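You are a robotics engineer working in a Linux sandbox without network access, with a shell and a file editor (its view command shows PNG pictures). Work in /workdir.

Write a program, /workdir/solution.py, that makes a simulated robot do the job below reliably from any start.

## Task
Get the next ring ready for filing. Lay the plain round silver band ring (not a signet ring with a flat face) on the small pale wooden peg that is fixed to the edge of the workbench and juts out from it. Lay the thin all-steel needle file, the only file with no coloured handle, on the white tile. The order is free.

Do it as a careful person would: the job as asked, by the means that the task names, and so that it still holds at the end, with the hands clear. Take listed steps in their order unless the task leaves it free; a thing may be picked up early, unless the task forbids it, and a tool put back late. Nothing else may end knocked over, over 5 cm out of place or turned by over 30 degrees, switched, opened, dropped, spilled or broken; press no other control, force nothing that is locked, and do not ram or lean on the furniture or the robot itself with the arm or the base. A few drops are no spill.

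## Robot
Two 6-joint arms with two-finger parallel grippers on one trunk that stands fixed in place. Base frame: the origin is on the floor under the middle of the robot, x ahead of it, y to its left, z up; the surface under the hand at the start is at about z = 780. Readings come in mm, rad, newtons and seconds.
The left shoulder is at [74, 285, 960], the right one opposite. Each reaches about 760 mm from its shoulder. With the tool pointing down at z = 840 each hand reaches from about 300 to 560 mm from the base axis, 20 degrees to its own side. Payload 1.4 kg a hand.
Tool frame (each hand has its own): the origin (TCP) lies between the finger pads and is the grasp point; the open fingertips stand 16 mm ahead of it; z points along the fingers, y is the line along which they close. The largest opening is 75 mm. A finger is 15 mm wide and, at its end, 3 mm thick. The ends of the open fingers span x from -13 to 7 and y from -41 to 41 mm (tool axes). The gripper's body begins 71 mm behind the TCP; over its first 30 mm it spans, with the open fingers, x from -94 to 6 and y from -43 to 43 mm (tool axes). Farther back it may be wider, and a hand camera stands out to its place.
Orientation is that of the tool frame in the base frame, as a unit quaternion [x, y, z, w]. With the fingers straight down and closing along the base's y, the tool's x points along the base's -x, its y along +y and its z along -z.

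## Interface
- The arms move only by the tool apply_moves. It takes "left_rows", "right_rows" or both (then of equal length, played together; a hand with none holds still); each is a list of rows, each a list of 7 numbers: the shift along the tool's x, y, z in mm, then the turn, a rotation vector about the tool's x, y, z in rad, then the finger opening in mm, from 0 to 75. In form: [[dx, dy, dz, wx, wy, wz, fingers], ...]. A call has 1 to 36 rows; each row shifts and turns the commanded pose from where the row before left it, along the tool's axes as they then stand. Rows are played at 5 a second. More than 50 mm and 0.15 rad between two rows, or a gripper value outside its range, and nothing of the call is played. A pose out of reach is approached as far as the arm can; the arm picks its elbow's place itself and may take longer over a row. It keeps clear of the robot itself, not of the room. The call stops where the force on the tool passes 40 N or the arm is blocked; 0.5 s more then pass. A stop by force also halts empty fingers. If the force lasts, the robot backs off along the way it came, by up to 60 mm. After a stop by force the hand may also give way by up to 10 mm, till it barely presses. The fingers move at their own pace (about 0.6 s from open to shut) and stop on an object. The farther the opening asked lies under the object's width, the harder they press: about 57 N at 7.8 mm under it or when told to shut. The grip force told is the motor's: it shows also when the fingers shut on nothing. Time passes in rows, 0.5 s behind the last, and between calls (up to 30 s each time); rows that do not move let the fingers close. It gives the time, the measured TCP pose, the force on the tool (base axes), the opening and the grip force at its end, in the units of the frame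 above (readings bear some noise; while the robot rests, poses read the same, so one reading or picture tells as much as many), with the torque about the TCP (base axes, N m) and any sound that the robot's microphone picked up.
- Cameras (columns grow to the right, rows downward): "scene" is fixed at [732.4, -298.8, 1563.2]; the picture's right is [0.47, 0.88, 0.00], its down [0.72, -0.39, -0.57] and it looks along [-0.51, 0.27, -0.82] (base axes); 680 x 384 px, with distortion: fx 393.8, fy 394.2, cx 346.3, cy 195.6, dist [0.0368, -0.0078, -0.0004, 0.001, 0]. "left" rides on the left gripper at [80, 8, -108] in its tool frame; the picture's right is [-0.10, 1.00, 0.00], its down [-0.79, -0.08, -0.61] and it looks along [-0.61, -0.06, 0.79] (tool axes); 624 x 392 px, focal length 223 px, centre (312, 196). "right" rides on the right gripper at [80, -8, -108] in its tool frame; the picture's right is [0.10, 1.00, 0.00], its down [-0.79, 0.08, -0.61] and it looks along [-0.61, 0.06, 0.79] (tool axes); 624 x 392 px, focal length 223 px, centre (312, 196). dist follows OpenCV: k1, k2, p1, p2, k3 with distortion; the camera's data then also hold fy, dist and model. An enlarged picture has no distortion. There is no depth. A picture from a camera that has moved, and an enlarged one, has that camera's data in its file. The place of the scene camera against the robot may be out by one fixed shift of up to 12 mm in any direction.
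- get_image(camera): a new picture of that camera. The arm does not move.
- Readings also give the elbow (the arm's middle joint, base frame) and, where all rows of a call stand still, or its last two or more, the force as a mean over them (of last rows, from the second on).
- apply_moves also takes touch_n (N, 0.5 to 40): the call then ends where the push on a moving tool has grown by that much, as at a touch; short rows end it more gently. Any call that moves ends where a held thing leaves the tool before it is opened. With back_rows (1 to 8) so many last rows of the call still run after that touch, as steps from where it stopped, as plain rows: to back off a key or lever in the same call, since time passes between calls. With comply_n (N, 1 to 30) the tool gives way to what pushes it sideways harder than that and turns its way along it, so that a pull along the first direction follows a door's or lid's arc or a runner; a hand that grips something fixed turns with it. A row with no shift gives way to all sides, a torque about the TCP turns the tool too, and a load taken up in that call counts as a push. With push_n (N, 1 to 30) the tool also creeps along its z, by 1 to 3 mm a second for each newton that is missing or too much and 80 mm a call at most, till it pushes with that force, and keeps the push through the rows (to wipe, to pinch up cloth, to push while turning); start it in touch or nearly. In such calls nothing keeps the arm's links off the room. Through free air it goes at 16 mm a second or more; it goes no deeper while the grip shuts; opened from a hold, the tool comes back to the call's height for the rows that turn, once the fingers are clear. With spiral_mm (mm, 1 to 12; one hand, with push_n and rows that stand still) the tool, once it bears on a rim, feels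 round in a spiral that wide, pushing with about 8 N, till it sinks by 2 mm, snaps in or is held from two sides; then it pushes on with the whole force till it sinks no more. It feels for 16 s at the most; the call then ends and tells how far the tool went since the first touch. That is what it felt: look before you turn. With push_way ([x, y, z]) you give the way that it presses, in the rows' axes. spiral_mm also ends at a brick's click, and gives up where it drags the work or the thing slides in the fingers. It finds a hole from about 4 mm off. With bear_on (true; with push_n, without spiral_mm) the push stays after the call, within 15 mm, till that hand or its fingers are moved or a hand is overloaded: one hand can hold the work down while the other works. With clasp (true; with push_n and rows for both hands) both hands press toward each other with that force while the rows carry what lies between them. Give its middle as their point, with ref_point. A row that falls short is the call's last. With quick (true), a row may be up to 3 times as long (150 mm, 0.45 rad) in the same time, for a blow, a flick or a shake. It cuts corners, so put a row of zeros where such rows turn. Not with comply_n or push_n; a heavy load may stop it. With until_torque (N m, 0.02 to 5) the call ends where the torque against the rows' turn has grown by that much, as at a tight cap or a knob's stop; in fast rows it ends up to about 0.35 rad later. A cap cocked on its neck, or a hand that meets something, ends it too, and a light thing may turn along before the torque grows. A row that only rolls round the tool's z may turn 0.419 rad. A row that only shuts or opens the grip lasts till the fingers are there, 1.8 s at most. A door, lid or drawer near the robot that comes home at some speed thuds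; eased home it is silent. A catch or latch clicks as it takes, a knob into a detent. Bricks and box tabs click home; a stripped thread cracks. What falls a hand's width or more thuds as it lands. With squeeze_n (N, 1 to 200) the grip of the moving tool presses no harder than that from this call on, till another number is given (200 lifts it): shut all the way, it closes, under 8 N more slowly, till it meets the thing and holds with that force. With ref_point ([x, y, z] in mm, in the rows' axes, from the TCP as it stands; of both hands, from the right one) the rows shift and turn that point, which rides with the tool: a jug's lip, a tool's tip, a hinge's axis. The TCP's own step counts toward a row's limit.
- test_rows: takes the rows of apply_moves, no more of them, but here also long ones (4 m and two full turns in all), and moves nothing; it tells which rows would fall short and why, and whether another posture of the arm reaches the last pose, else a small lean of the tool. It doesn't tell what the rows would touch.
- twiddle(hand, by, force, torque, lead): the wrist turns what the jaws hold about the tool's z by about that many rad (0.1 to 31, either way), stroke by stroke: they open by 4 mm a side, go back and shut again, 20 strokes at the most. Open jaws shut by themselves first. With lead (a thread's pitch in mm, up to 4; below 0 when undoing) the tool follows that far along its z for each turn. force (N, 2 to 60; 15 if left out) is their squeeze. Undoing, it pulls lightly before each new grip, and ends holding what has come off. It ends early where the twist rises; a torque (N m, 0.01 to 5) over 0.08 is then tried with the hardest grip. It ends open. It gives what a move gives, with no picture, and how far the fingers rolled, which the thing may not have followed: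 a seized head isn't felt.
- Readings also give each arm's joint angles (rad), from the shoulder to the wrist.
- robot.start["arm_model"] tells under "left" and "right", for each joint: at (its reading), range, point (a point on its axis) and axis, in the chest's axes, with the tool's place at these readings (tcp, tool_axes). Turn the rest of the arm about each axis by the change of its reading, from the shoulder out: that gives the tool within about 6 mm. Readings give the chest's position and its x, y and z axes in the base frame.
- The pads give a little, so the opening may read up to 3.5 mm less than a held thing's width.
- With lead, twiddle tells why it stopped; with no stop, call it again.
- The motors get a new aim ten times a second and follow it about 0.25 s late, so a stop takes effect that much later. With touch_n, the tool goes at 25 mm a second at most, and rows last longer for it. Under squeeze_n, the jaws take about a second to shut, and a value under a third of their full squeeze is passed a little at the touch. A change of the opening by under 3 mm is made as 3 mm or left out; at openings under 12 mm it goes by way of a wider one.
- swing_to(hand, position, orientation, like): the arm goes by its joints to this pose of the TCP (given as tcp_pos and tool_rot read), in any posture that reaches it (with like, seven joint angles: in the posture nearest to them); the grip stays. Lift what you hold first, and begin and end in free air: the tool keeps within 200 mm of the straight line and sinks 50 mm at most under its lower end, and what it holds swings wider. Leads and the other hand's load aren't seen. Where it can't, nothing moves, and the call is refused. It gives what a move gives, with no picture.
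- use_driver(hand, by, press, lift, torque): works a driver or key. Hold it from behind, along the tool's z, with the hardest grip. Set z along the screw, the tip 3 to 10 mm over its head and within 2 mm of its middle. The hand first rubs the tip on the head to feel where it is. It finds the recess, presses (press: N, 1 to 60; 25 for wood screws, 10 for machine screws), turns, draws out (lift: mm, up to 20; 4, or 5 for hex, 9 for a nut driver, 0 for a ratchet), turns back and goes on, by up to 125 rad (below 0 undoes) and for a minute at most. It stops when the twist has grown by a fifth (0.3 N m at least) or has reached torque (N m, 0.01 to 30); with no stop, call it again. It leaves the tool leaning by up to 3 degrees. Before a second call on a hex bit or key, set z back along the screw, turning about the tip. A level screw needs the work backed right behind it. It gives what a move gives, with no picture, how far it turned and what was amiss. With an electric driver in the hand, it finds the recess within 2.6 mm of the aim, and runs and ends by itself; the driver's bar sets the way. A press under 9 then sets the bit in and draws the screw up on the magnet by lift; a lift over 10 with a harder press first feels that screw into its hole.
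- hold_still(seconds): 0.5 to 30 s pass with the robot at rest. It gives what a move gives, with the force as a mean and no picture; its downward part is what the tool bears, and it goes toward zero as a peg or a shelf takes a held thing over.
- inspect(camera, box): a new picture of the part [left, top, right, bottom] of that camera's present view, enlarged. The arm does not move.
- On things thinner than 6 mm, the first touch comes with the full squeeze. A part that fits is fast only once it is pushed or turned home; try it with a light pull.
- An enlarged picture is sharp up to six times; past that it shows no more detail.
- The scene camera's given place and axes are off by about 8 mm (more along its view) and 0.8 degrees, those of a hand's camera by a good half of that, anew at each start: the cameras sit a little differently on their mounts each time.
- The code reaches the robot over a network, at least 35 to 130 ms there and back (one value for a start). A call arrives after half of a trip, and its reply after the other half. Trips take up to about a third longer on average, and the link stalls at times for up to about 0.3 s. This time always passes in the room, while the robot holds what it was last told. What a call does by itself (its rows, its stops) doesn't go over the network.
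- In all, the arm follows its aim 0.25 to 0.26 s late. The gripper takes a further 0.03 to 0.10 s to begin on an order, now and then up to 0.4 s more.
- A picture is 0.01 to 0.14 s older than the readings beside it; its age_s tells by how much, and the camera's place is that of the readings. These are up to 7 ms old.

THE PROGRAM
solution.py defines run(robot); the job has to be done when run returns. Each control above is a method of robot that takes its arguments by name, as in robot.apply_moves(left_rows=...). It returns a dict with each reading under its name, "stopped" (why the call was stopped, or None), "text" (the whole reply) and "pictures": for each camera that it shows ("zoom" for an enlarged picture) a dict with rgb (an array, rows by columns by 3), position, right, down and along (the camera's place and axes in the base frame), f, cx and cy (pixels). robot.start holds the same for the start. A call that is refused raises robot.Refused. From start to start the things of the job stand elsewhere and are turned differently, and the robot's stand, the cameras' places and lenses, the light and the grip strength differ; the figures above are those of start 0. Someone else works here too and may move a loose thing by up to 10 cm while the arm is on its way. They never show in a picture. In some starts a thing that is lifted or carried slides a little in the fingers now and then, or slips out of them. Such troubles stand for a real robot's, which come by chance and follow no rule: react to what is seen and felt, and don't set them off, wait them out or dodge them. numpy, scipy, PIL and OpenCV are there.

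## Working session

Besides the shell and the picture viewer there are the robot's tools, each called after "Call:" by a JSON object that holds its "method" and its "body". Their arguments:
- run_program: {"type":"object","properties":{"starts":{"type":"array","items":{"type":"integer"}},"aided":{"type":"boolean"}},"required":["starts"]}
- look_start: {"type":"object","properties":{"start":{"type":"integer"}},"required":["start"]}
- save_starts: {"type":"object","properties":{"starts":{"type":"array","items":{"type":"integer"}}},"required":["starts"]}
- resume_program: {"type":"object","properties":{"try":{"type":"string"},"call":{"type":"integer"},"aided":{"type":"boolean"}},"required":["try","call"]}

Start 0 reads:
time: 0.0
left_tcp_pos: [269.7, 33.9, 952.4]
left_tool_rot: [0.003, 1.0, 0.006, -0.001]
left_force: [-1.1, -0.3, 0.0]
left_ft_torque: [0.03, -0.03, -0.02]
left_grip_width: 74.9
left_grasp_force: 0.0
left_joint angles: [0.813, 0.38, 0.0, 1.48, 1.29, 1.578, 0.808]
left_elbow: [140.9, 214.2, 1205.0]
right_tcp_pos: [368.8, -294.4, 952.4]
right_tool_rot: [0.001, 1.0, 0.003, 0.001]
right_force: [-0.3, -0.7, 0.3]
right_ft_torque: [-0.01, 0.0, 0.01]
right_grip_width: 74.9
right_grasp_force: 0.0
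right_joint angles: [0.012, 0.312, 0.0, 1.573, 1.257, 1.564, 0.014]
right_elbow: [161.0, -298.9, 1210.9]
chest position: [-0.1, -0.1, 960.0]
chest axes: [[1.0, -0.0002, 0.0], [0.0002, 1.0, 0.0], [0.0, 0.0, 1.0]]
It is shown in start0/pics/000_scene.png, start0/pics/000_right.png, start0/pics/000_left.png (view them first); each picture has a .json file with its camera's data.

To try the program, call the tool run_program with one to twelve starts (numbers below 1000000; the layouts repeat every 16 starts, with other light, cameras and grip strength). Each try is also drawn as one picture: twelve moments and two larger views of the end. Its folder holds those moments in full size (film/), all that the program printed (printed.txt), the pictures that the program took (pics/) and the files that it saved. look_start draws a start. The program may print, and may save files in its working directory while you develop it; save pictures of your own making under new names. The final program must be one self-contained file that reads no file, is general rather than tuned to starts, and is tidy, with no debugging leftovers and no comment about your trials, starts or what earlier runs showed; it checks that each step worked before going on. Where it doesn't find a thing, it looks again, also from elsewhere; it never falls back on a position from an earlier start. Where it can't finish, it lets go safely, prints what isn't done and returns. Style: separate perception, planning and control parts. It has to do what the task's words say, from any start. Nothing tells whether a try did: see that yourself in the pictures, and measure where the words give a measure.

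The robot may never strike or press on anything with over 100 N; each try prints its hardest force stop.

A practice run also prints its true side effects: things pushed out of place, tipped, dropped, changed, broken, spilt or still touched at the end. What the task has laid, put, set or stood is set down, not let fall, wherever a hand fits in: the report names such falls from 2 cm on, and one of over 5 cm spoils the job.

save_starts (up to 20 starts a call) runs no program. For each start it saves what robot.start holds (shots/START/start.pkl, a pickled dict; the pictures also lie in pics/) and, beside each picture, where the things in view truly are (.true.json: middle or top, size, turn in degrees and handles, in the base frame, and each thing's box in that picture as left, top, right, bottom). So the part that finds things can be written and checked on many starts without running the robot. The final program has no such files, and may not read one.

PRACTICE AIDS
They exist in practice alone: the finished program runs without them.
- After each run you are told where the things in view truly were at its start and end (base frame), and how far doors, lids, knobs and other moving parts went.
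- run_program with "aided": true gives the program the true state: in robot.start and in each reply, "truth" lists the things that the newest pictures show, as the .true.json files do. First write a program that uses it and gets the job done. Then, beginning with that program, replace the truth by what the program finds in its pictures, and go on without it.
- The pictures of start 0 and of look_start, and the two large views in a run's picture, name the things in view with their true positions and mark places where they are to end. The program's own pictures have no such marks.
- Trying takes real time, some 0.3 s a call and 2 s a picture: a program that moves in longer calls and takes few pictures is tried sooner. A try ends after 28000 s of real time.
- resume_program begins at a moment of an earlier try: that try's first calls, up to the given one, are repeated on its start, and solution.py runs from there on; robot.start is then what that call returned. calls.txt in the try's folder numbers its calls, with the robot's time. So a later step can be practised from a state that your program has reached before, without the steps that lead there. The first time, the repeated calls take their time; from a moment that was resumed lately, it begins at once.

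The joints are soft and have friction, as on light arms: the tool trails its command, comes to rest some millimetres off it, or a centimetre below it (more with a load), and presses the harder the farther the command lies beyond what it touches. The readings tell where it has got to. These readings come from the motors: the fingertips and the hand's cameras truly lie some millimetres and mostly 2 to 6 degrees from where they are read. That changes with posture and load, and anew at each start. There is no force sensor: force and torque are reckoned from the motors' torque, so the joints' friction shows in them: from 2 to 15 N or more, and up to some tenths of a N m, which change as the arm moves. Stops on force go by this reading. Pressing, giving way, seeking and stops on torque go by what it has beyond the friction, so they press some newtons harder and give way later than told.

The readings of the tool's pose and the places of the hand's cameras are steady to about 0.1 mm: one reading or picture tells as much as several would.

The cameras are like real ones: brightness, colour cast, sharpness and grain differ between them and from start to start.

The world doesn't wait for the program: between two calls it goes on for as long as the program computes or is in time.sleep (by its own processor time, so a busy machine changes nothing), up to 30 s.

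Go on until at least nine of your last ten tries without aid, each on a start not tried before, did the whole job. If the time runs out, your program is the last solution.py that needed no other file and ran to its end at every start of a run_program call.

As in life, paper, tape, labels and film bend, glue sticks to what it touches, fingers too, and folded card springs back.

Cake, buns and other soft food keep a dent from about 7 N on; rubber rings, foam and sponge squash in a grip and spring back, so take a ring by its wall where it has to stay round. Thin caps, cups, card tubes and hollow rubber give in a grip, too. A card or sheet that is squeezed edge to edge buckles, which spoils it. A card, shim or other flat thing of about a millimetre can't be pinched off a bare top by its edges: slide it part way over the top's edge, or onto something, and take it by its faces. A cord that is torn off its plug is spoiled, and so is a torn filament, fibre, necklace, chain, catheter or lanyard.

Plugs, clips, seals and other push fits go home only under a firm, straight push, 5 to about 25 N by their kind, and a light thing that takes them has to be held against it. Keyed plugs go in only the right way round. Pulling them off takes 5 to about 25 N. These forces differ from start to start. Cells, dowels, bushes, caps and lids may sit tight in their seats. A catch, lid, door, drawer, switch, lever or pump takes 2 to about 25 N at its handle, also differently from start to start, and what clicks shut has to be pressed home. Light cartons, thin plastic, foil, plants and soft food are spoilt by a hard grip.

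```bash
cd /workdir; ls -laR . | head -50; for f in start0/pics/*.json; do echo $f; cat $f; echo; done; nproc; python3 -V; pip list 2>/dev/null
```

```text
.:
total 16
drwxr-xr-x  4 agent agent 4096 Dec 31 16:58 .
drwxr-xr-x 22 root  root  4096 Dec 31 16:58 ..
drwxr-xr-x  2 agent agent 4096 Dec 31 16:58 pics
drwxr-xr-x  3 agent agent 4096 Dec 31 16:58 start0

./pics:
total 8
drwxr-xr-x 2 agent agent 4096 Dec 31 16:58 .
drwxr-xr-x 4 agent agent 4096 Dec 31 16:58 ..

./start0:
total 12
drwxr-xr-x 3 agent agent 4096 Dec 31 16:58 .
drwxr-xr-x 4 agent agent 4096 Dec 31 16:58 ..
drwxr-xr-x 2 agent agent 4096 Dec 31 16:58 pics

./start0/pics:
total 1052
drwxr-xr-x 2 agent agent   4096 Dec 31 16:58 .
drwxr-xr-x 3 agent agent   4096 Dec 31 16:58 ..
-rw-r--r-- 1 agent agent    196 Jan  1  1970 000_left.json
-rw-r--r-- 1 agent agent 350223 Jan  1  1970 000_left.png
-rw-r--r-- 1 agent agent    196 Jan  1  1970 000_right.json
-rw-r--r-- 1 agent agent 351907 Jan  1  1970 000_right.png
-rw-r--r-- 1 agent agent    271 Jan  1  1970 000_scene.json
-rw-r--r-- 1 agent agent 352202 Jan  1  1970 000_scene.png
start0/pics/000_left.json
{"position": [191.0, 41.6, 1059.9], "right": [0.1038, 0.9945, 0.0107], "down": [0.7878, -0.0888, 0.6096], "along": [0.6072, -0.0549, -0.7927], "f": 223.4, "cx": 312.0, "cy": 196.0, "age_s": 0.035}
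start0/pics/000_right.json
{"position": [290.2, -303.0, 1061.1], "right": [-0.0956, 0.9954, 0.0069], "down": [0.7868, 0.0713, 0.613], "along": [0.6097, 0.0641, -0.7901], "f": 223.4, "cx": 312.0, "cy": 196.0, "age_s": 0.053}
start0/pics/000_scene.json
{"position": [732.4, -298.8, 1563.2], "right": [0.47, 0.8827, 0.0], "down": [0.7233, -0.3851, -0.5732], "along": [-0.5059, 0.2694, -0.8194], "f": 393.8, "cx": 346.3, "cy": 195.6, "fy": 394.2, "dist": [0.0368, -0.0078, -0.0004, 0.001, 0], "model": "radial", "age_s": 0.05}
2
Python 3.13.15
```

View /workdir/start0/pics/000_scene.png

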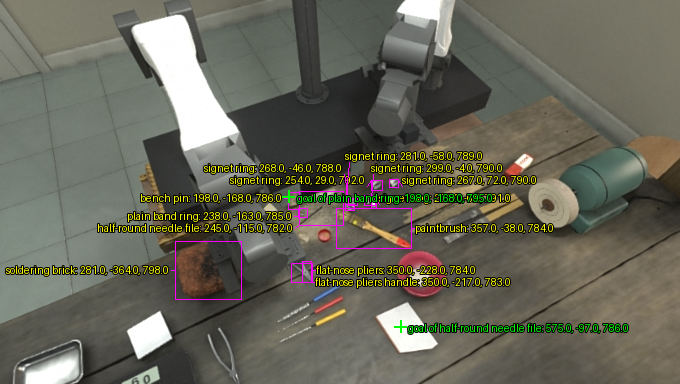

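View /workdir/start0/pics/000_right.png

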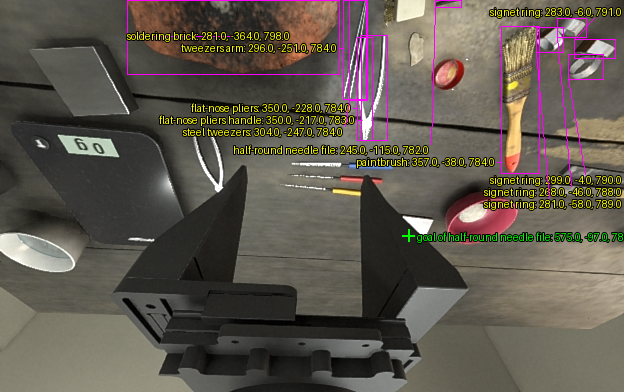

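View /workdir/start0/pics/000_left.png

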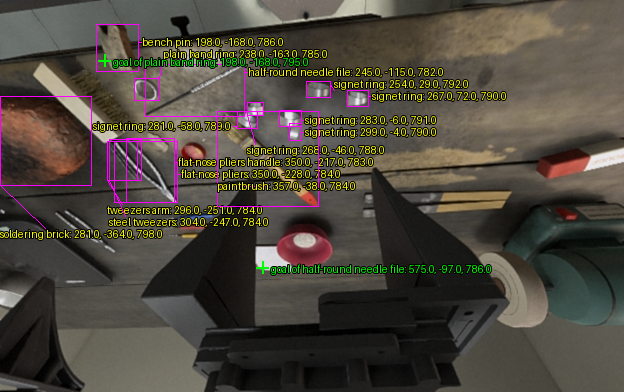

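Call:
{"method": "save_starts", "body": {"starts": [0,1,2,3,4,5,6,7,8,9,10,11,12,13,14,15]}}

```text
shots/0: start.pkl, pics/000_scene.true.json, pics/000_right.true.json, pics/000_left.true.json
shots/1: start.pkl, pics/000_scene.true.json, pics/000_right.true.json, pics/000_left.true.json
shots/2: start.pkl, pics/000_scene.true.json, pics/000_right.true.json, pics/000_left.true.json
shots/3: start.pkl, pics/000_scene.true.json, pics/000_right.true.json, pics/000_left.true.json
shots/4: start.pkl, pics/000_scene.true.json, pics/000_right.true.json, pics/000_left.true.json
shots/5: start.pkl, pics/000_scene.true.json, pics/000_right.true.json, pics/000_left.true.json
shots/6: start.pkl, pics/000_scene.true.json, pics/000_right.true.json, pics/000_left.true.json
shots/7: start.pkl, pics/000_scene.true.json, pics/000_right.true.json, pics/000_left.true.json
shots/8: start.pkl, pics/000_scene.true.json, pics/000_right.true.json, pics/000_left.true.json
shots/9: start.pkl, pics/000_scene.true.json, pics/000_right.true.json, pics/000_left.true.json
shots/10: start.pkl, pics/000_scene.true.json, pics/000_right.true.json, pics/000_left.true.json
shots/11: start.pkl, pics/000_scene.true.json, pics/000_right.true.json, pics/000_left.true.json
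shots/12: start.pkl, pics/000_scene.true.json, pics/000_right.true.json, pics/000_left.true.json
shots/13: start.pkl, pics/000_scene.true.json, pics/000_right.true.json, pics/000_left.true.json
shots/14: start.pkl, pics/000_scene.true.json, pics/000_right.true.json, pics/000_left.true.json
shots/15: start.pkl, pics/000_scene.true.json, pics/000_right.true.json, pics/000_left.true.json
```

```bash
cd /workdir; ls -R shots | head -40; python3 -c "
import numpy, scipy, cv2, PIL; print(numpy.__version__, scipy.__version__, cv2.__version__, PIL.__version__)"; python3 -c "import matplotlib" ; python3 -c "import torch"; python3 -c "import sklearn"; free -g; which gcc g++ cc
```

```text
shots:
0
1
10
11
12
13
14
15
2
3
4
5
6
7
8
9

shots/0:
pics
start.pkl

shots/0/pics:
000_left.json
000_left.png
000_left.true.json
000_right.json
000_right.png
000_right.true.json
000_scene.json
000_scene.png
000_scene.true.json

shots/1:
pics
start.pkl

shots/1/pics:
000_left.json
000_left.png
2.3.5 1.16.1 4.12.0 12.3.0
               total        used        free      shared  buff/cache   available
Mem:               3           0           3           0           0           3
Swap:              0           0           0Traceback (most recent call last):
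  File "<string>", line 1, in <module>
    import matplotlib
ModuleNotFoundError: No module named 'matplotlib'
Traceback (most recent call last):
  File "<string>", line 1, in <module>
    import torch
ModuleNotFoundError: No module named 'torch'
Traceback (most recent call last):
  File "<string>", line 1, in <module>
    import sklearn
ModuleNotFoundError: No module named 'sklearn'
which: no gcc in (/usr/local/sbin:/usr/local/bin:/usr/sbin:/usr/bin:/sbin:/bin)
which: no g++ in (/usr/local/sbin:/usr/local/bin:/usr/sbin:/usr/bin:/sbin:/bin)
which: no cc in (/usr/local/sbin:/usr/local/bin:/usr/sbin:/usr/bin:/sbin:/bin)
```

```bash
cd /workdir; cat shots/0/pics/000_scene.true.json; echo; cat shots/0/pics/000_left.true.json; echo; python3 -c "
import pickle, numpy as np
d=pickle.load(open('shots/0/start.pkl','rb'))
def show(d,ind=0):
    for k,v in d.items():
        if isinstance(v,dict): print(' '*ind,k); show(v,ind+2)
        elif isinstance(v,np.ndarray) and v.size>30: print(' '*ind,k,v.shape,v.dtype)
        else: print(' '*ind,k,repr(v))
show(d)
"
```

```text
{"time_s": 0.0, "things": [{"name": "plain band ring", "centre": [238.0, -163.0, 785.0], "size": [21.0, 21.0, 9.0], "yaw": -103.0, "tilt": 0, "foot_top_z": [780.0, 789.0], "box": [298, 208, 307, 217]}, {"name": "bench pin", "centre": [198.0, -168.0, 786.0], "size": [29.0, 38.0, 12.0], "yaw": -90.0, "tilt": 0, "foot_top_z": [780.0, 792.0], "box": [288, 192, 299, 209]}, {"name": "half-round needle file", "centre": [245.0, -115.0, 782.0], "size": [140.0, 5.0, 3.0], "yaw": 107.0, "tilt": 1, "foot_top_z": [779.0, 784.0], "box": [299, 191, 343, 225]}, {"name": "white tile", "top": [575.0, -97.0, 786.0], "size": [52.0, 70.0], "yaw": -94.0}, {"name": "signet ring", "centre": [254.0, 29.0, 792.0], "size": [24.0, 23.0, 12.0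], "yaw": -96.0, "tilt": 90, "foot_top_z": [777.0, 806.0], "box": [371, 180, 382, 190]}, {"name": "signet ring", "centre": [283.0, -6.0, 791.0], "size": [23.0, 23.0, 12.0], "yaw": -100.0, "tilt": 90, "foot_top_z": [777.0, 805.0], "box": [364, 195, 375, 205]}, {"name": "signet ring", "centre": [299.0, -4.0, 790.0], "size": [20.0, 19.0, 10.0], "yaw": 158.0, "tilt": 90, "foot_top_z": [778.0, 801.0], "box": [371, 199, 376, 208]}, {"name": "signet ring", "centre": [267.0, 72.0, 790.0], "size": [21.0, 20.0, 12.0], "yaw": -92.0, "tilt": 90, "foot_top_z": [778.0, 803.0], "box": [389, 179, 398, 187]}, {"name": "signet ring", "centre": [268.0, -46.0, 788.0], "size": [17.0, 17.0, 10.0], "yaw": 78.0, "tilt": 90, "foot_top_z": [778.0, 799.0], "box": [348, 198, 357, 205]}, {"name": "flat-nose pliers", "centre": [350.0, -228.0, 784.0], "size": [110.0, 20.0, 7.0], "yaw": 9.0, "tilt": 0, "foot_top_z": [780.0, 787.0], "box": [291, 263, 312, 282]}, {"name": "signet ring", "centre": [281.0, -58.0, 789.0], "size": [19.0, 19.0, 11.0], "yaw": -126.0, "tilt": 90, "foot_top_z": [778.0, 801.0], "box": [345, 204, 354, 210]}, {"name": "flat-nose pliers handle", "centre": [350.0, -217.0, 783.0], "moves": "turns", "axis": [0.0, 0.0, -1.0], "pivot": [382.0, -219.0, 780.0], "now": 0.0, "shut_open": [0.0, 28.0], "box": [302, 261, 311, 282]}, {"name": "tweezers arm", "centre": [296.0, -251.0, 784.0], "moves": "turns", "axis": [-0.01, 0.0, 1.0], "pivot": [265.0, -249.0, 779.0], "now": 0.0, "shut_open": [0.0, 4.0]}, {"name": "steel tweezers", "centre": [304.0, -247.0, 784.0], "size": [105.0, 4.0, 8.0], "yaw": -1.0, "tilt": 1, "foot_top_z": [779.0, 788.0]}, {"name": "soldering brick", "centre": [281.0, -364.0, 798.0], "size": [179.0, 114.0, 36.0], "yaw": -90.0, "tilt": 0, "foot_top_z": [780.0, 816.0], "box":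 [175, 241, 241, 299]}, {"name": "paintbrush", "centre": [357.0, -38.0, 784.0], "size": [184.0, 27.0, 9.0], "yaw": -147.0, "tilt": 1, "foot_top_z": [778.0, 791.0], "box": [336, 208, 411, 248]}]}
{"time_s": 0.0, "things": [{"name": "plain band ring", "centre": [238.0, -163.0, 785.0], "size": [21.0, 21.0, 9.0], "yaw": -103.0, "tilt": 0, "foot_top_z": [780.0, 789.0], "box": [134, 78, 159, 100]}, {"name": "bench pin", "centre": [198.0, -168.0, 786.0], "size": [29.0, 38.0, 12.0], "yaw": -90.0, "tilt": 0, "foot_top_z": [780.0, 792.0], "box": [96, 24, 138, 71]}, {"name": "half-round needle file", "centre": [245.0, -115.0, 782.0], "size": [140.0, 5.0, 3.0], "yaw": 107.0, "tilt": 1, "foot_top_z": [779.0, 784.0], "box": [145, 64, 244, 116]}, {"name": "white tile", "top": [575.0, -97.0, 786.0], "size": [52.0, 70.0], "yaw": -94.0}, {"name": "signet ring", "centre": [254.0, 29.0, 792.0], "size": [24.0, 23.0, 12.0], "yaw": -96.0, "tilt": 90, "foot_top_z": [777.0, 806.0], "box": [306, 81, 330, 97]}, {"name": "signet ring", "centre": [283.0, -6.0, 791.0], "size": [23.0, 23.0, 12.0], "yaw": -100.0, "tilt": 90, "foot_top_z": [777.0, 805.0], "box": [279, 110, 301, 126]}, {"name": "signet ring", "centre": [299.0, -4.0, 790.0], "size": [20.0, 19.0, 10.0], "yaw": 158.0, "tilt": 90, "foot_top_z": [778.0, 801.0], "box": [289, 123, 301, 140]}, {"name": "signet ring", "centre": [267.0, 72.0, 790.0], "size": [21.0, 20.0, 12.0], "yaw": -92.0, "tilt": 90, "foot_top_z": [778.0, 803.0], "box": [347, 90, 368, 106]}, {"name": "signet ring", "centre": [268.0, -46.0, 788.0], "size": [17.0, 17.0, 10.0], "yaw": 78.0, "tilt": 90, "foot_top_z": [778.0, 799.0], "box": [247, 102, 263, 115]}, {"name": "flat-nose pliers", "centre": [350.0, -228.0, 784.0], "size": [110.0, 20.0, 7.0], "yaw": 9.0, "tilt": 0, "foot_top_z":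 [780.0, 787.0], "box": [114, 141, 177, 202]}, {"name": "signet ring", "centre": [281.0, -58.0, 789.0], "size": [19.0, 19.0, 11.0], "yaw": -126.0, "tilt": 90, "foot_top_z": [778.0, 801.0], "box": [237, 111, 257, 128]}, {"name": "flat-nose pliers handle", "centre": [350.0, -217.0, 783.0], "moves": "turns", "axis": [0.0, 0.0, -1.0], "pivot": [382.0, -219.0, 780.0], "now": 0.0, "shut_open": [0.0, 28.0], "box": [126, 138, 174, 202]}, {"name": "tweezers arm", "centre": [296.0, -251.0, 784.0], "moves": "turns", "axis": [-0.01, 0.0, 1.0], "pivot": [265.0, -249.0, 779.0], "now": 0.0, "shut_open": [0.0, 4.0], "box": [107, 141, 137, 180]}, {"name": "steel tweezers", "centre": [304.0, -247.0, 784.0], "size": [105.0, 4.0, 8.0], "yaw": -1.0, "tilt": 1, "foot_top_z": [779.0, 788.0], "box": [109, 139, 141, 180]}, {"name": "soldering brick", "centre": [281.0, -364.0, 798.0], "size": [179.0, 114.0, 36.0], "yaw": -90.0, "tilt": 0, "foot_top_z": [780.0, 816.0], "box": [0, 96, 91, 185]}, {"name": "paintbrush", "centre": [357.0, -38.0, 784.0], "size": [184.0, 27.0, 9.0], "yaw": -147.0, "tilt": 1, "foot_top_z": [778.0, 791.0], "box": [217, 111, 318, 206]}]}
 stopped None
 text 'time: 0.0\nleft_tcp_pos: [269.7, 33.9, 952.4]\nleft_tool_rot: [0.003, 1.0, 0.006, -0.001]\nleft_force: [-1.1, -0.3, 0.0]\nleft_ft_torque: [0.03, -0.03, -0.02]\nleft_grip_width: 74.9\nleft_grasp_force: 0.0\nleft_joint angles: [0.813, 0.38, 0.0, 1.48, 1.29, 1.578, 0.808]\nleft_elbow: [140.9, 214.2, 1205.0]\nright_tcp_pos: [368.8, -294.4, 952.4]\nright_tool_rot: [0.001, 1.0, 0.003, 0.001]\nright_force: [-0.3, -0.7, 0.3]\nright_ft_torque: [-0.01, 0.0, 0.01]\nright_grip_width: 74.9\nright_grasp_force: 0.0\nright_joint angles: [0.012, 0.312, 0.0, 1.573, 1.257, 1.564, 0.014]\nright_elbow: [161.0, -298.9, 1210.9]\nchest position: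 [-0.1, -0.1, 960.0]\nchest axes: [[1.0, -0.0002, 0.0], [0.0002, 1.0, 0.0], [0.0, 0.0, 1.0]]'
 time 0.0
 left_tcp_pos [269.7, 33.9, 952.4]
 left_tool_rot [0.003, 1.0, 0.006, -0.001]
 left_force [-1.1, -0.3, 0.0]
 left_ft_torque [0.03, -0.03, -0.02]
 left_grip_width 74.9
 left_grasp_force 0.0
 left_joint angles [0.813, 0.38, 0.0, 1.48, 1.29, 1.578, 0.808]
 left_elbow [140.9, 214.2, 1205.0]
 right_tcp_pos [368.8, -294.4, 952.4]
 right_tool_rot [0.001, 1.0, 0.003, 0.001]
 right_force [-0.3, -0.7, 0.3]
 right_ft_torque [-0.01, 0.0, 0.01]
 right_grip_width 74.9
 right_grasp_force 0.0
 right_joint angles [0.012, 0.312, 0.0, 1.573, 1.257, 1.564, 0.014]
 right_elbow [161.0, -298.9, 1210.9]
 chest position [-0.1, -0.1, 960.0]
 chest axes [[1.0, -0.0002, 0.0], [0.0002, 1.0, 0.0], [0.0, 0.0, 1.0]]
 pictures
   scene
     position array([ 732.4, -298.8, 1563.2])
     right array([0.47  , 0.8827, 0.    ])
     down array([ 0.7233, -0.3851, -0.5732])
     along array([-0.5059,  0.2694, -0.8194])
     f 393.8
     cx 346.3
     cy 195.6
     fy 394.2
     dist array([ 0.0368, -0.0078, -0.0004,  0.001 ,  0.    ])
     model 'radial'
     age_s 0.05
     rgb (384, 680, 3) uint8
   right
     position array([ 290.2, -303. , 1061.1])
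     right array([-0.0956,  0.9954,  0.0069])
     down array([0.7868, 0.0713, 0.613 ])
     along array([ 0.6097,  0.0641, -0.7901])
     f 223.4
     cx 312.0
     cy 196.0
     age_s 0.053
     rgb (392, 624, 3) uint8
   left
     position array([ 191. ,   41.6, 1059.9])
     right array([0.1038, 0.9945, 0.0107])
     down array([ 0.7878, -0.0888,  0.6096])
     along array([ 0.6072, -0.0549, -0.7927])
     f 223.4
     cx 312.0
     cy 196.0
     age_s 0.035
     rgb (392, 624, 3) uint8
 arm_model
   left
     at [0.81245, 0.38031, 0.0, 1.47986, 1.2905, 1.5776, 0.80721]
     range [[-2.58309, 3.01942], [-1.53589, 2.05949], [0.0, 0.0], [0.03491, 3.05433], [-1.53589, 1.53589], [0.03491, 3.10669], [-2.05949, 2.05949]]
     point [[60.0, 300.0, -40.9], [73.7, 285.5, 0.0], [73.7, 285.5, 0.0], [141.1, 214.3, 245.1], [314.4, 31.4, 232.7], [341.1, 3.2, 158.3], [313.9, 32.3, 123.4]]
     axis [[0.0, 0.0, -1.0], [0.726, 0.6877, 0.0], [0.0, 0.0, 0.0], [0.726, 0.6877, 0.0], [0.726, 0.6877, 0.0], [0.6876, -0.726, -0.0092], [0.0014, -0.0114, 0.9999]]
     slides [False, False, False, False, False, False, False]
     tcp [269.7, 34.0, -7.5]
     tool_axes [[-1.0, 0.0053, 0.0014], [0.0053, 0.9999, 0.0114], [-0.0014, 0.0114, -0.9999]]
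   right
     at [0.01274, 0.31259, 0.0, 1.57184, 1.25611, 1.56347, 0.01344]
     range [[-2.58309, 3.01942], [-1.53589, 2.05949], [0.0, 0.0], [0.03491, 3.05433], [-1.53589, 1.53589], [0.03491, 3.10669], [-2.05949, 2.05949]]
     point [[60.0, -300.0, -40.9], [80.0, -299.7, 0.0], [80.0, -299.7, 0.0], [161.2, -298.7, 251.2], [412.7, -295.5, 232.7], [452.3, -295.0, 158.7], [412.8, -295.3, 123.4]]
     axis [[0.0, 0.0, 1.0], [-0.0127, 0.9999, 0.0], [0.0, 0.0, 0.0], [-0.0127, 0.9999, 0.0], [-0.0127, 0.9999, 0.0], [-0.9999, -0.0127, -0.001], [0.0009, 0.0073, -1.0]]
     slides [False, False, False, False, False, False, False]
     tcp [369.0, -294.3, -7.7]
     tool_axes [[-1.0, 0.0008, -0.0009], [0.0008, 1.0, 0.0073], [0.0009, 0.0073, -1.0]]
```

```bash
cd /workdir; cat > lay.py <<'E'
import json,pickle,sys,glob
for s in sys.argv[1:]:
    T={}
    allt=[]
    for c in ['scene','left','right']:
        for t in json.load(open(f'shots/{s}/pics/000_{c}.true.json'))['things']:
            k=(t['name'],tuple(t.get('centre',t.get('top'))))
            T.setdefault(k,t)
    d=pickle.load(open(f'shots/{s}/start.pkl','rb'))
    print('==',s,d['left_tcp_pos'],d['right_tcp_pos'],d['pictures']['scene']['position'],d['chest position'],d['pictures']['scene']['rgb'].shape,d['pictures']['scene']['f'],d['pictures']['left']['f'])
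    for k,t in T.items():
        if k[0] in('plain band ring','bench pin','half-round needle file','white tile') or 'file' in k[0] or 'tile' in k[0]: print('   ',k,t.get('size'),t.get('yaw'),t.get('tilt'),t.get('foot_top_z'))
    print('    others:',[k[0] for k in T][4:])
E
python3 lay.py 0 1 2 3 4 5 6 7 8 9 10 11 12 13 14 15
mkdir -p v; python3 -c "
import cv2,numpy as np
for g in range(4):
    ims=[cv2.imread(f'shots/{s}/pics/000_scene.png') for s in range(4*g,4*g+4)]
    ims=[cv2.resize(i,(1020,576),interpolation=cv2.INTER_CUBIC) for i in ims]
    cv2.imwrite(f'v/sc{g}.png',np.vstack([np.hstack(ims[:2]),np.hstack(ims[2:])]))
"
```

```text
== 0 [269.7, 33.9, 952.4] [368.8, -294.4, 952.4] [ 732.4 -298.8 1563.2] [-0.1, -0.1, 960.0] (384, 680, 3) 393.8 223.4
    ('plain band ring', (238.0, -163.0, 785.0)) [21.0, 21.0, 9.0] -103.0 0 [780.0, 789.0]
    ('bench pin', (198.0, -168.0, 786.0)) [29.0, 38.0, 12.0] -90.0 0 [780.0, 792.0]
    ('half-round needle file', (245.0, -115.0, 782.0)) [140.0, 5.0, 3.0] 107.0 1 [779.0, 784.0]
    ('white tile', (575.0, -97.0, 786.0)) [52.0, 70.0] -94.0 None None
    others: ['signet ring', 'signet ring', 'signet ring', 'signet ring', 'signet ring', 'flat-nose pliers', 'signet ring', 'flat-nose pliers handle', 'tweezers arm', 'steel tweezers', 'soldering brick', 'paintbrush']
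== 1 [272.2, 33.8, 953.2] [289.4, -267.6, 1019.3] [ 761.7 -155.  1561.7] [0.1, -0.0, 960.0] (384, 680, 3) 363.1 223.4
    ('plain band ring', (267.0, -139.0, 785.0)) [21.0, 21.0, 9.0] 9.0 0 [780.0, 789.0]
    ('bench pin', (198.0, -168.0, 786.0)) [29.0, 38.0, 12.0] -90.0 0 [780.0, 792.0]
    ('half-round needle file', (245.0, -115.0, 782.0)) [140.0, 5.0, 3.0] 107.0 1 [779.0, 784.0]
    ('white tile', (575.0, -97.0, 786.0)) [52.0, 70.0] -94.0 None None
    others: ['signet ring', 'signet ring', 'signet ring', 'signet ring', 'signet ring', 'signet ring', 'paintbrush', 'brass wire brush', 'tweezers arm', 'steel tweezers', 'soldering brick', 'flat-nose pliers']
== 2 [271.5, 37.6, 953.3] [306.9, -247.3, 977.4] [1254.6   72.7 1507.6] [-0.1, -0.0, 960.0] (384, 680, 3) 514.3 223.4
    ('plain band ring', (236.0, -172.0, 785.0)) [21.0, 21.0, 9.0] 115.0 0 [780.0, 789.0]
    ('bench pin', (198.0, -168.0, 786.0)) [29.0, 38.0, 12.0] -90.0 0 [780.0, 792.0]
    ('half-round needle file', (245.0, -115.0, 782.0)) [140.0, 5.0, 3.0] 107.0 1 [779.0, 784.0]
    ('white tile', (575.0, -97.0, 786.0)) [52.0, 70.0] -94.0 None None
    others: ['signet ring', 'signet ring', 'signet ring', 'signet ring', 'signet ring', 'brass wire brush', 'signet ring', 'steel tweezers', 'tweezers arm', 'flat-nose pliers', 'flat-nose pliers handle', 'paintbrush']
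== 3 [273.4, -2.8, 953.9] [280.9, -276.9, 1018.0] [ 925.9   82.1 1337. ] [0.1, 0.1, 959.9] (384, 680, 3) 437.9 223.4
    ('plain band ring', (211.0, -125.0, 785.0)) [21.0, 21.0, 9.0] 17.0 0 [780.0, 789.0]
    ('bench pin', (198.0, -168.0, 786.0)) [29.0, 38.0, 12.0] -90.0 0 [780.0, 792.0]
    ('half-round needle file', (245.0, -115.0, 782.0)) [140.0, 5.0, 3.0] 107.0 1 [779.0, 784.0]
    ('white tile', (575.0, -97.0, 786.0)) [52.0, 70.0] -94.0 None None
    others: ['signet ring', 'signet ring', 'signet ring', 'signet ring', 'signet ring', 'signet ring', 'paintbrush', 'red bottle cap', 'brass wire brush', 'tweezers arm', 'steel tweezers', 'soldering brick']
== 4 [272.8, 21.3, 953.6] [273.9, -284.0, 1010.4] [ 918.7 -299.7 1370.8] [0.0, 0.1, 959.9] (384, 680, 3) 410.7 223.4
    ('plain band ring', (233.0, -159.0, 785.0)) [21.0, 21.0, 9.0] 113.0 0 [780.0, 789.0]
    ('bench pin', (198.0, -168.0, 786.0)) [29.0, 38.0, 12.0] -90.0 0 [780.0, 792.0]
    ('half-round needle file', (245.0, -115.0, 782.0)) [140.0, 5.0, 3.0] 107.0 1 [779.0, 784.0]
    ('white tile', (575.0, -97.0, 786.0)) [52.0, 70.0] -94.0 None None
    others: ['signet ring', 'signet ring', 'signet ring', 'signet ring', 'signet ring', 'signet ring', 'paintbrush', 'brass wire brush', 'soldering brick', 'tweezers arm', 'steel tweezers', 'flat-nose pliers']
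== 5 [273.7, 9.2, 954.0] [298.4, -258.2, 989.6] [ 915.6 -161.6 1406.1] [-0.0, -0.1, 960.0] (384, 680, 3) 392.3 223.4
    ('plain band ring', (211.0, -145.0, 785.0)) [21.0, 21.0, 9.0] 49.0 0 [780.0, 789.0]
    ('bench pin', (198.0, -168.0, 786.0)) [29.0, 38.0, 12.0] -90.0 0 [780.0, 792.0]
    ('half-round needle file', (245.0, -115.0, 782.0)) [140.0, 5.0, 3.0] 107.0 1 [779.0, 784.0]
    ('white tile', (575.0, -97.0, 786.0)) [52.0, 70.0] -94.0 None None
    others: ['signet ring', 'signet ring', 'signet ring', 'signet ring', 'signet ring', 'signet ring', 'paintbrush', 'brass wire brush', 'tweezers arm', 'steel tweezers', 'flat-nose pliers', 'flat-nose pliers handle']
== 6 [271.0, 26.4, 952.7] [307.5, -331.0, 952.1] [1243.6 -270.  1540.6] [-0.1, -0.1, 960.1] (384, 680, 3) 514.3 223.4
    ('plain band ring', (236.0, -137.0, 785.0)) [21.0, 21.0, 9.0] 11.0 0 [780.0, 789.0]
    ('bench pin', (198.0, -168.0, 786.0)) [29.0, 38.0, 12.0] -90.0 0 [780.0, 792.0]
    ('half-round needle file', (245.0, -115.0, 782.0)) [140.0, 5.0, 3.0] 107.0 1 [779.0, 784.0]
    ('white tile', (575.0, -97.0, 786.0)) [52.0, 70.0] -94.0 None None
    others: ['soldering brick', 'signet ring', 'signet ring', 'signet ring', 'signet ring', 'signet ring', 'signet ring', 'tweezers arm', 'steel tweezers', 'paintbrush', 'brass wire brush', 'flat-nose pliers']
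== 7 [273.5, 7.0, 953.6] [262.1, -294.4, 1017.1] [ 929.8 -356.9 1336.6] [-0.0, -0.2, 959.8] (384, 680, 3) 433.9 223.4
    ('plain band ring', (249.0, -173.0, 785.0)) [21.0, 21.0, 9.0] 170.0 0 [780.0, 789.0]
    ('bench pin', (198.0, -168.0, 786.0)) [29.0, 38.0, 12.0] -90.0 0 [780.0, 792.0]
    ('half-round needle file', (245.0, -115.0, 782.0)) [140.0, 5.0, 3.0] 107.0 1 [779.0, 784.0]
    ('white tile', (575.0, -97.0, 786.0)) [52.0, 70.0] -94.0 None None
    others: ['signet ring', 'signet ring', 'signet ring', 'signet ring', 'signet ring', 'signet ring', 'paintbrush', 'red bottle cap', 'brass wire brush', 'soldering brick', 'tweezers arm', 'steel tweezers']
== 8 [270.9, 39.0, 953.1] [309.8, -354.6, 952.5] [ 816.6 -202.6 1517.2] [0.0, -0.0, 960.0] (384, 680, 3) 374.9 223.4
    ('plain band ring', (274.0, -149.0, 785.0)) [21.0, 21.0, 9.0] 167.0 0 [780.0, 789.0]
    ('bench pin', (198.0, -168.0, 786.0)) [29.0, 38.0, 12.0] -90.0 0 [780.0, 792.0]
    ('half-round needle file', (245.0, -115.0, 782.0)) [140.0, 5.0, 3.0] 107.0 1 [779.0, 784.0]
    ('white tile', (575.0, -97.0, 786.0)) [52.0, 70.0] -94.0 None None
    others: ['soldering brick', 'signet ring', 'signet ring', 'signet ring', 'signet ring', 'signet ring', 'signet ring', 'tweezers arm', 'steel tweezers', 'paintbrush', 'brass wire brush', 'flat-nose pliers']
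== 9 [270.3, 28.6, 952.6] [310.8, -348.4, 1028.0] [ 840.4 -385.2 1453. ] [-0.1, 0.0, 960.1] (384, 680, 3) 415.5 223.4
    ('plain band ring', (223.0, -149.0, 785.0)) [21.0, 21.0, 9.0] 35.0 0 [780.0, 789.0]
    ('bench pin', (198.0, -168.0, 786.0)) [29.0, 38.0, 12.0] -90.0 0 [780.0, 792.0]
    ('half-round needle file', (245.0, -115.0, 782.0)) [140.0, 5.0, 3.0] 107.0 1 [779.0, 784.0]
    ('white tile', (575.0, -97.0, 786.0)) [52.0, 70.0] -94.0 None None
    others: ['signet ring', 'signet ring', 'signet ring', 'signet ring', 'signet ring', 'signet ring', 'paintbrush', 'soldering brick', 'red bottle cap', 'tweezers arm', 'steel tweezers', 'crucible shard']
== 10 [272.3, 29.5, 953.5] [331.7, -298.8, 995.6] [ 914.3 -327.4 1367.6] [-0.1, -0.1, 959.9] (384, 680, 3) 417.1 223.4
    ('plain band ring', (243.0, -166.0, 785.0)) [21.0, 21.0, 9.0] 62.0 0 [780.0, 789.0]
    ('bench pin', (198.0, -168.0, 786.0)) [29.0, 38.0, 12.0] -90.0 0 [780.0, 792.0]
    ('half-round needle file', (245.0, -115.0, 782.0)) [140.0, 5.0, 3.0] 107.0 1 [779.0, 784.0]
    ('white tile', (575.0, -97.0, 786.0)) [52.0, 70.0] -94.0 None None
    others: ['signet ring', 'signet ring', 'signet ring', 'signet ring', 'signet ring', 'signet ring', 'paintbrush', 'soldering brick', 'tweezers arm', 'steel tweezers', 'flat-nose pliers', 'flat-nose pliers handle']
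== 11 [273.6, 6.8, 953.6] [319.6, -332.5, 952.3] [ 727.2   34.3 1559.5] [0.2, -0.0, 960.1] (384, 680, 3) 375.6 223.4
    ('plain band ring', (239.0, -160.0, 785.0)) [21.0, 21.0, 9.0] -157.0 0 [780.0, 789.0]
    ('bench pin', (198.0, -168.0, 786.0)) [29.0, 38.0, 12.0] -90.0 0 [780.0, 792.0]
    ('half-round needle file', (245.0, -115.0, 782.0)) [140.0, 5.0, 3.0] 107.0 1 [779.0, 784.0]
    ('white tile', (575.0, -97.0, 786.0)) [52.0, 70.0] -94.0 None None
    others: ['signet ring', 'signet ring', 'signet ring', 'soldering brick', 'signet ring', 'signet ring', 'signet ring', 'paintbrush', 'tweezers arm', 'steel tweezers', 'flat-nose pliers', 'brass wire brush']
== 12 [273.4, -11.4, 953.9] [350.2, -398.1, 952.3] [1021.3 -760.1 1617.4] [0.0, 0.2, 960.0] (384, 680, 3) 514.3 223.4
    ('plain band ring', (224.0, -153.0, 785.0)) [21.0, 21.0, 9.0] 3.0 0 [780.0, 789.0]
    ('bench pin', (198.0, -168.0, 786.0)) [29.0, 38.0, 12.0] -90.0 0 [780.0, 792.0]
    ('half-round needle file', (245.0, -115.0, 782.0)) [140.0, 5.0, 3.0] 107.0 1 [779.0, 784.0]
    ('white tile', (575.0, -97.0, 786.0)) [52.0, 70.0] -94.0 None None
    others: ['signet ring', 'signet ring', 'signet ring', 'signet ring', 'signet ring', 'soldering brick', 'signet ring', 'paintbrush', 'round-nose pliers handle', 'round-nose pliers', 'steel bench block', 'red bottle cap']
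== 13 [273.4, -7.4, 953.8] [296.2, -260.4, 1003.4] [ 925.5   35.2 1361.8] [0.0, -0.1, 959.9] (384, 680, 3) 414.9 223.4
    ('plain band ring', (218.0, -101.0, 785.0)) [21.0, 21.0, 9.0] 129.0 0 [780.0, 789.0]
    ('bench pin', (198.0, -168.0, 786.0)) [29.0, 38.0, 12.0] -90.0 0 [780.0, 792.0]
    ('half-round needle file', (245.0, -115.0, 782.0)) [140.0, 5.0, 3.0] 107.0 1 [779.0, 784.0]
    ('white tile', (575.0, -97.0, 786.0)) [52.0, 70.0] -94.0 None None
    others: ['signet ring', 'signet ring', 'signet ring', 'signet ring', 'signet ring', 'signet ring', 'paintbrush', 'brass wire brush', 'red bottle cap', 'tweezers arm', 'steel tweezers', 'flat-nose pliers']
== 14 [273.3, -2.2, 954.0] [346.4, -391.2, 952.5] [ 961.8 -150.6 1350.1] [0.1, 0.0, 959.8] (384, 680, 3) 411.0 223.4
    ('plain band ring', (234.0, -163.0, 785.0)) [21.0, 21.0, 9.0] -51.0 0 [780.0, 789.0]
    ('bench pin', (198.0, -168.0, 786.0)) [29.0, 38.0, 12.0] -90.0 0 [780.0, 792.0]
    ('half-round needle file', (245.0, -115.0, 782.0)) [140.0, 5.0, 3.0] 107.0 1 [779.0, 784.0]
    ('white tile', (575.0, -97.0, 786.0)) [52.0, 70.0] -94.0 None None
    others: ['signet ring', 'signet ring', 'signet ring', 'signet ring', 'soldering brick', 'signet ring', 'signet ring', 'paintbrush', 'round-nose pliers handle', 'round-nose pliers', 'steel bench block', 'red bottle cap']
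== 15 [273.5, -8.5, 953.7] [263.6, -292.9, 951.4] [ 863.  -289.5 1452.9] [0.1, 0.1, 959.8] (384, 680, 3) 393.1 223.4
    ('plain band ring', (279.0, -125.0, 785.0)) [21.0, 21.0, 9.0] -88.0 0 [780.0, 789.0]
    ('bench pin', (198.0, -168.0, 786.0)) [29.0, 38.0, 12.0] -90.0 0 [780.0, 792.0]
    ('half-round needle file', (245.0, -115.0, 782.0)) [140.0, 5.0, 3.0] 107.0 1 [779.0, 784.0]
    ('white tile', (575.0, -97.0, 786.0)) [52.0, 70.0] -94.0 None None
    others: ['signet ring', 'signet ring', 'signet ring', 'brass wire brush', 'signet ring', 'soldering brick', 'signet ring', 'tweezers arm', 'steel tweezers', 'signet ring', 'paintbrush', 'flat-nose pliers']
```

View /workdir/v/sc0.png

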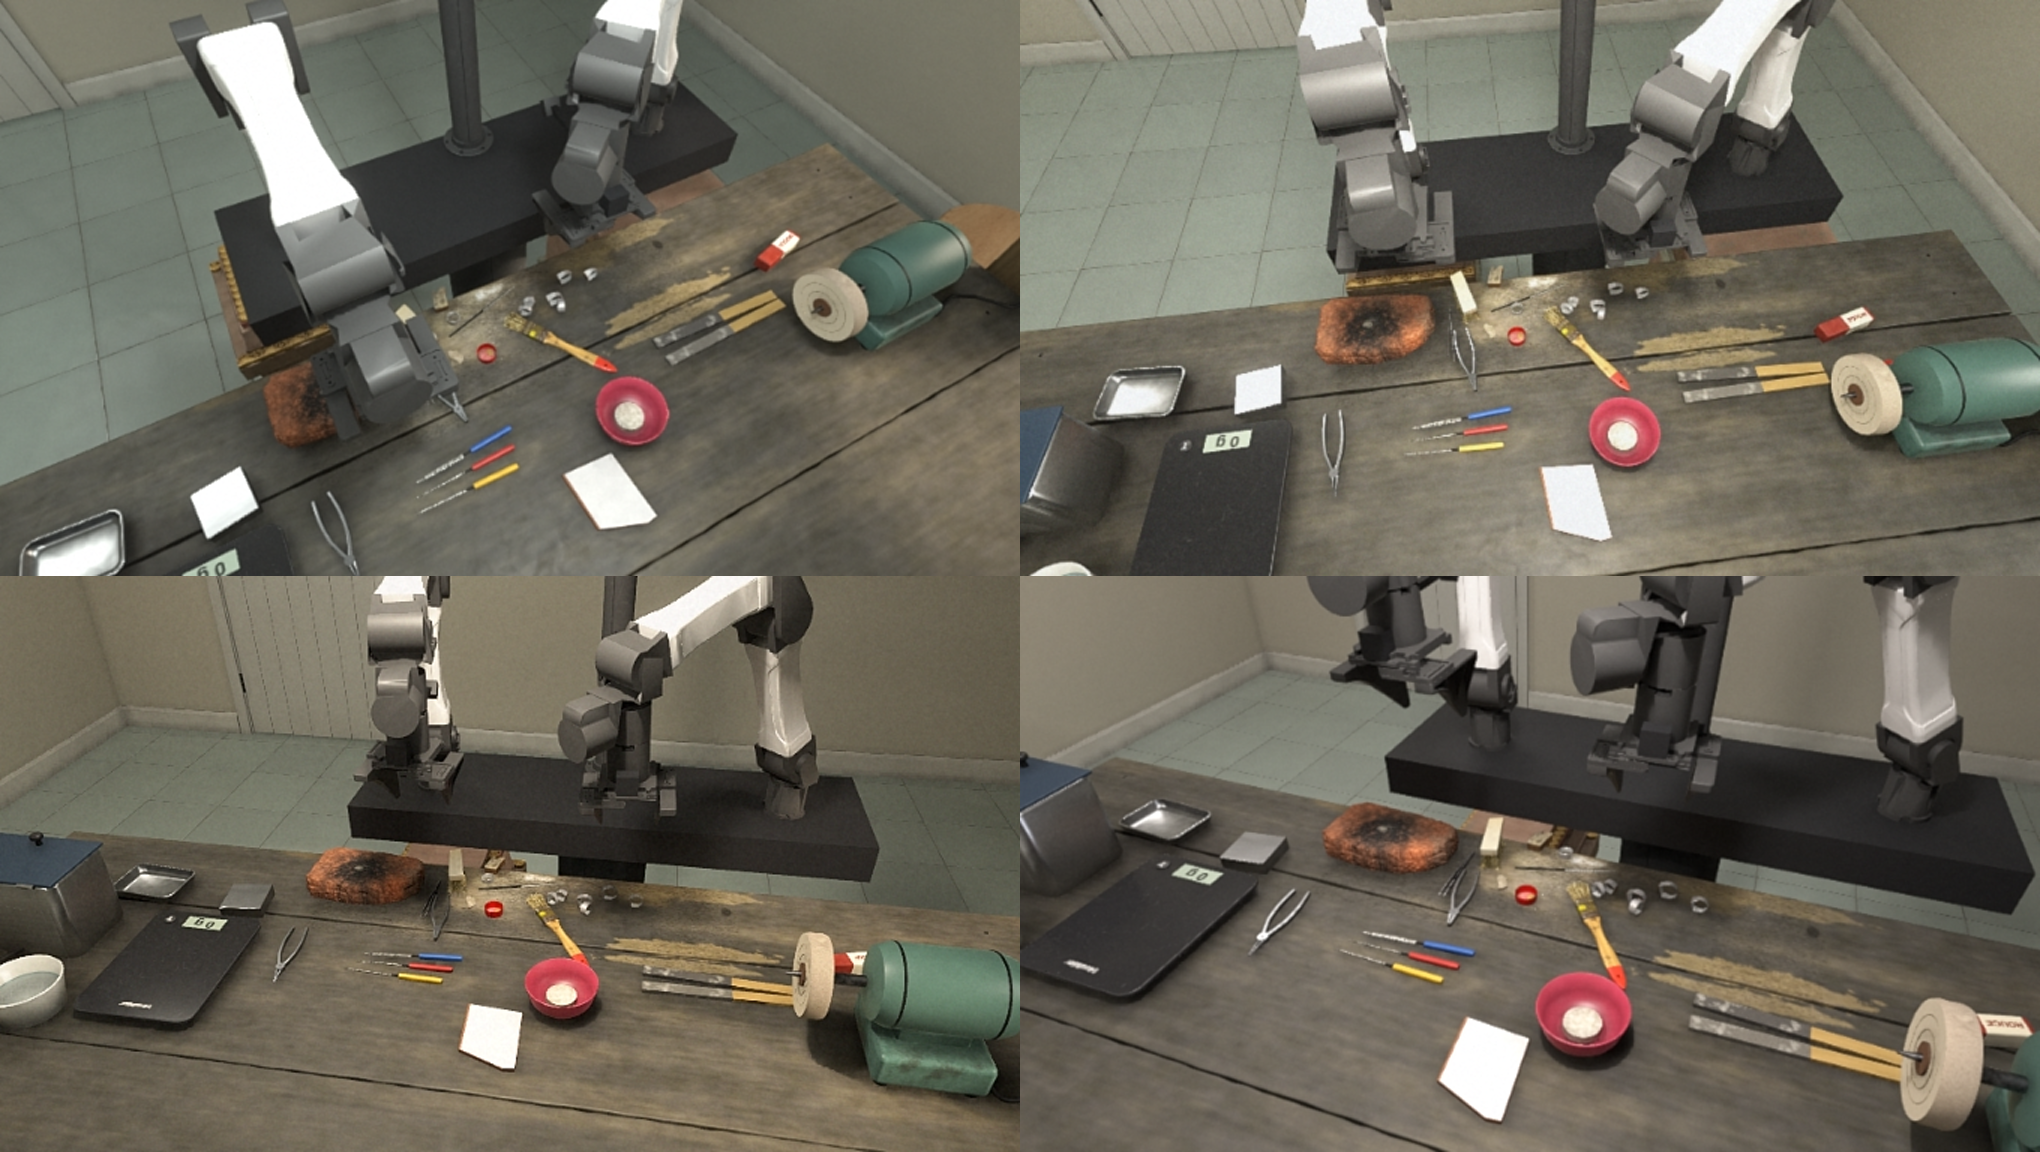

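```bash
cd /workdir; python3 -c "
import cv2,numpy as np
ims=[cv2.imread(f'shots/{s}/pics/000_scene.png') for s in range(4,16)]
cv2.imwrite(f'v/sc1.png',np.vstack([np.hstack(ims[i:i+3]) for i in range(0,12,3)]))
ims=[cv2.imread(f'shots/{s}/pics/000_left.png') for s in range(0,12)]
cv2.imwrite(f'v/l1.png',np.vstack([np.hstack(ims[i:i+3]) for i in range(0,12,3)]))
"
```

```text
(no output)
```

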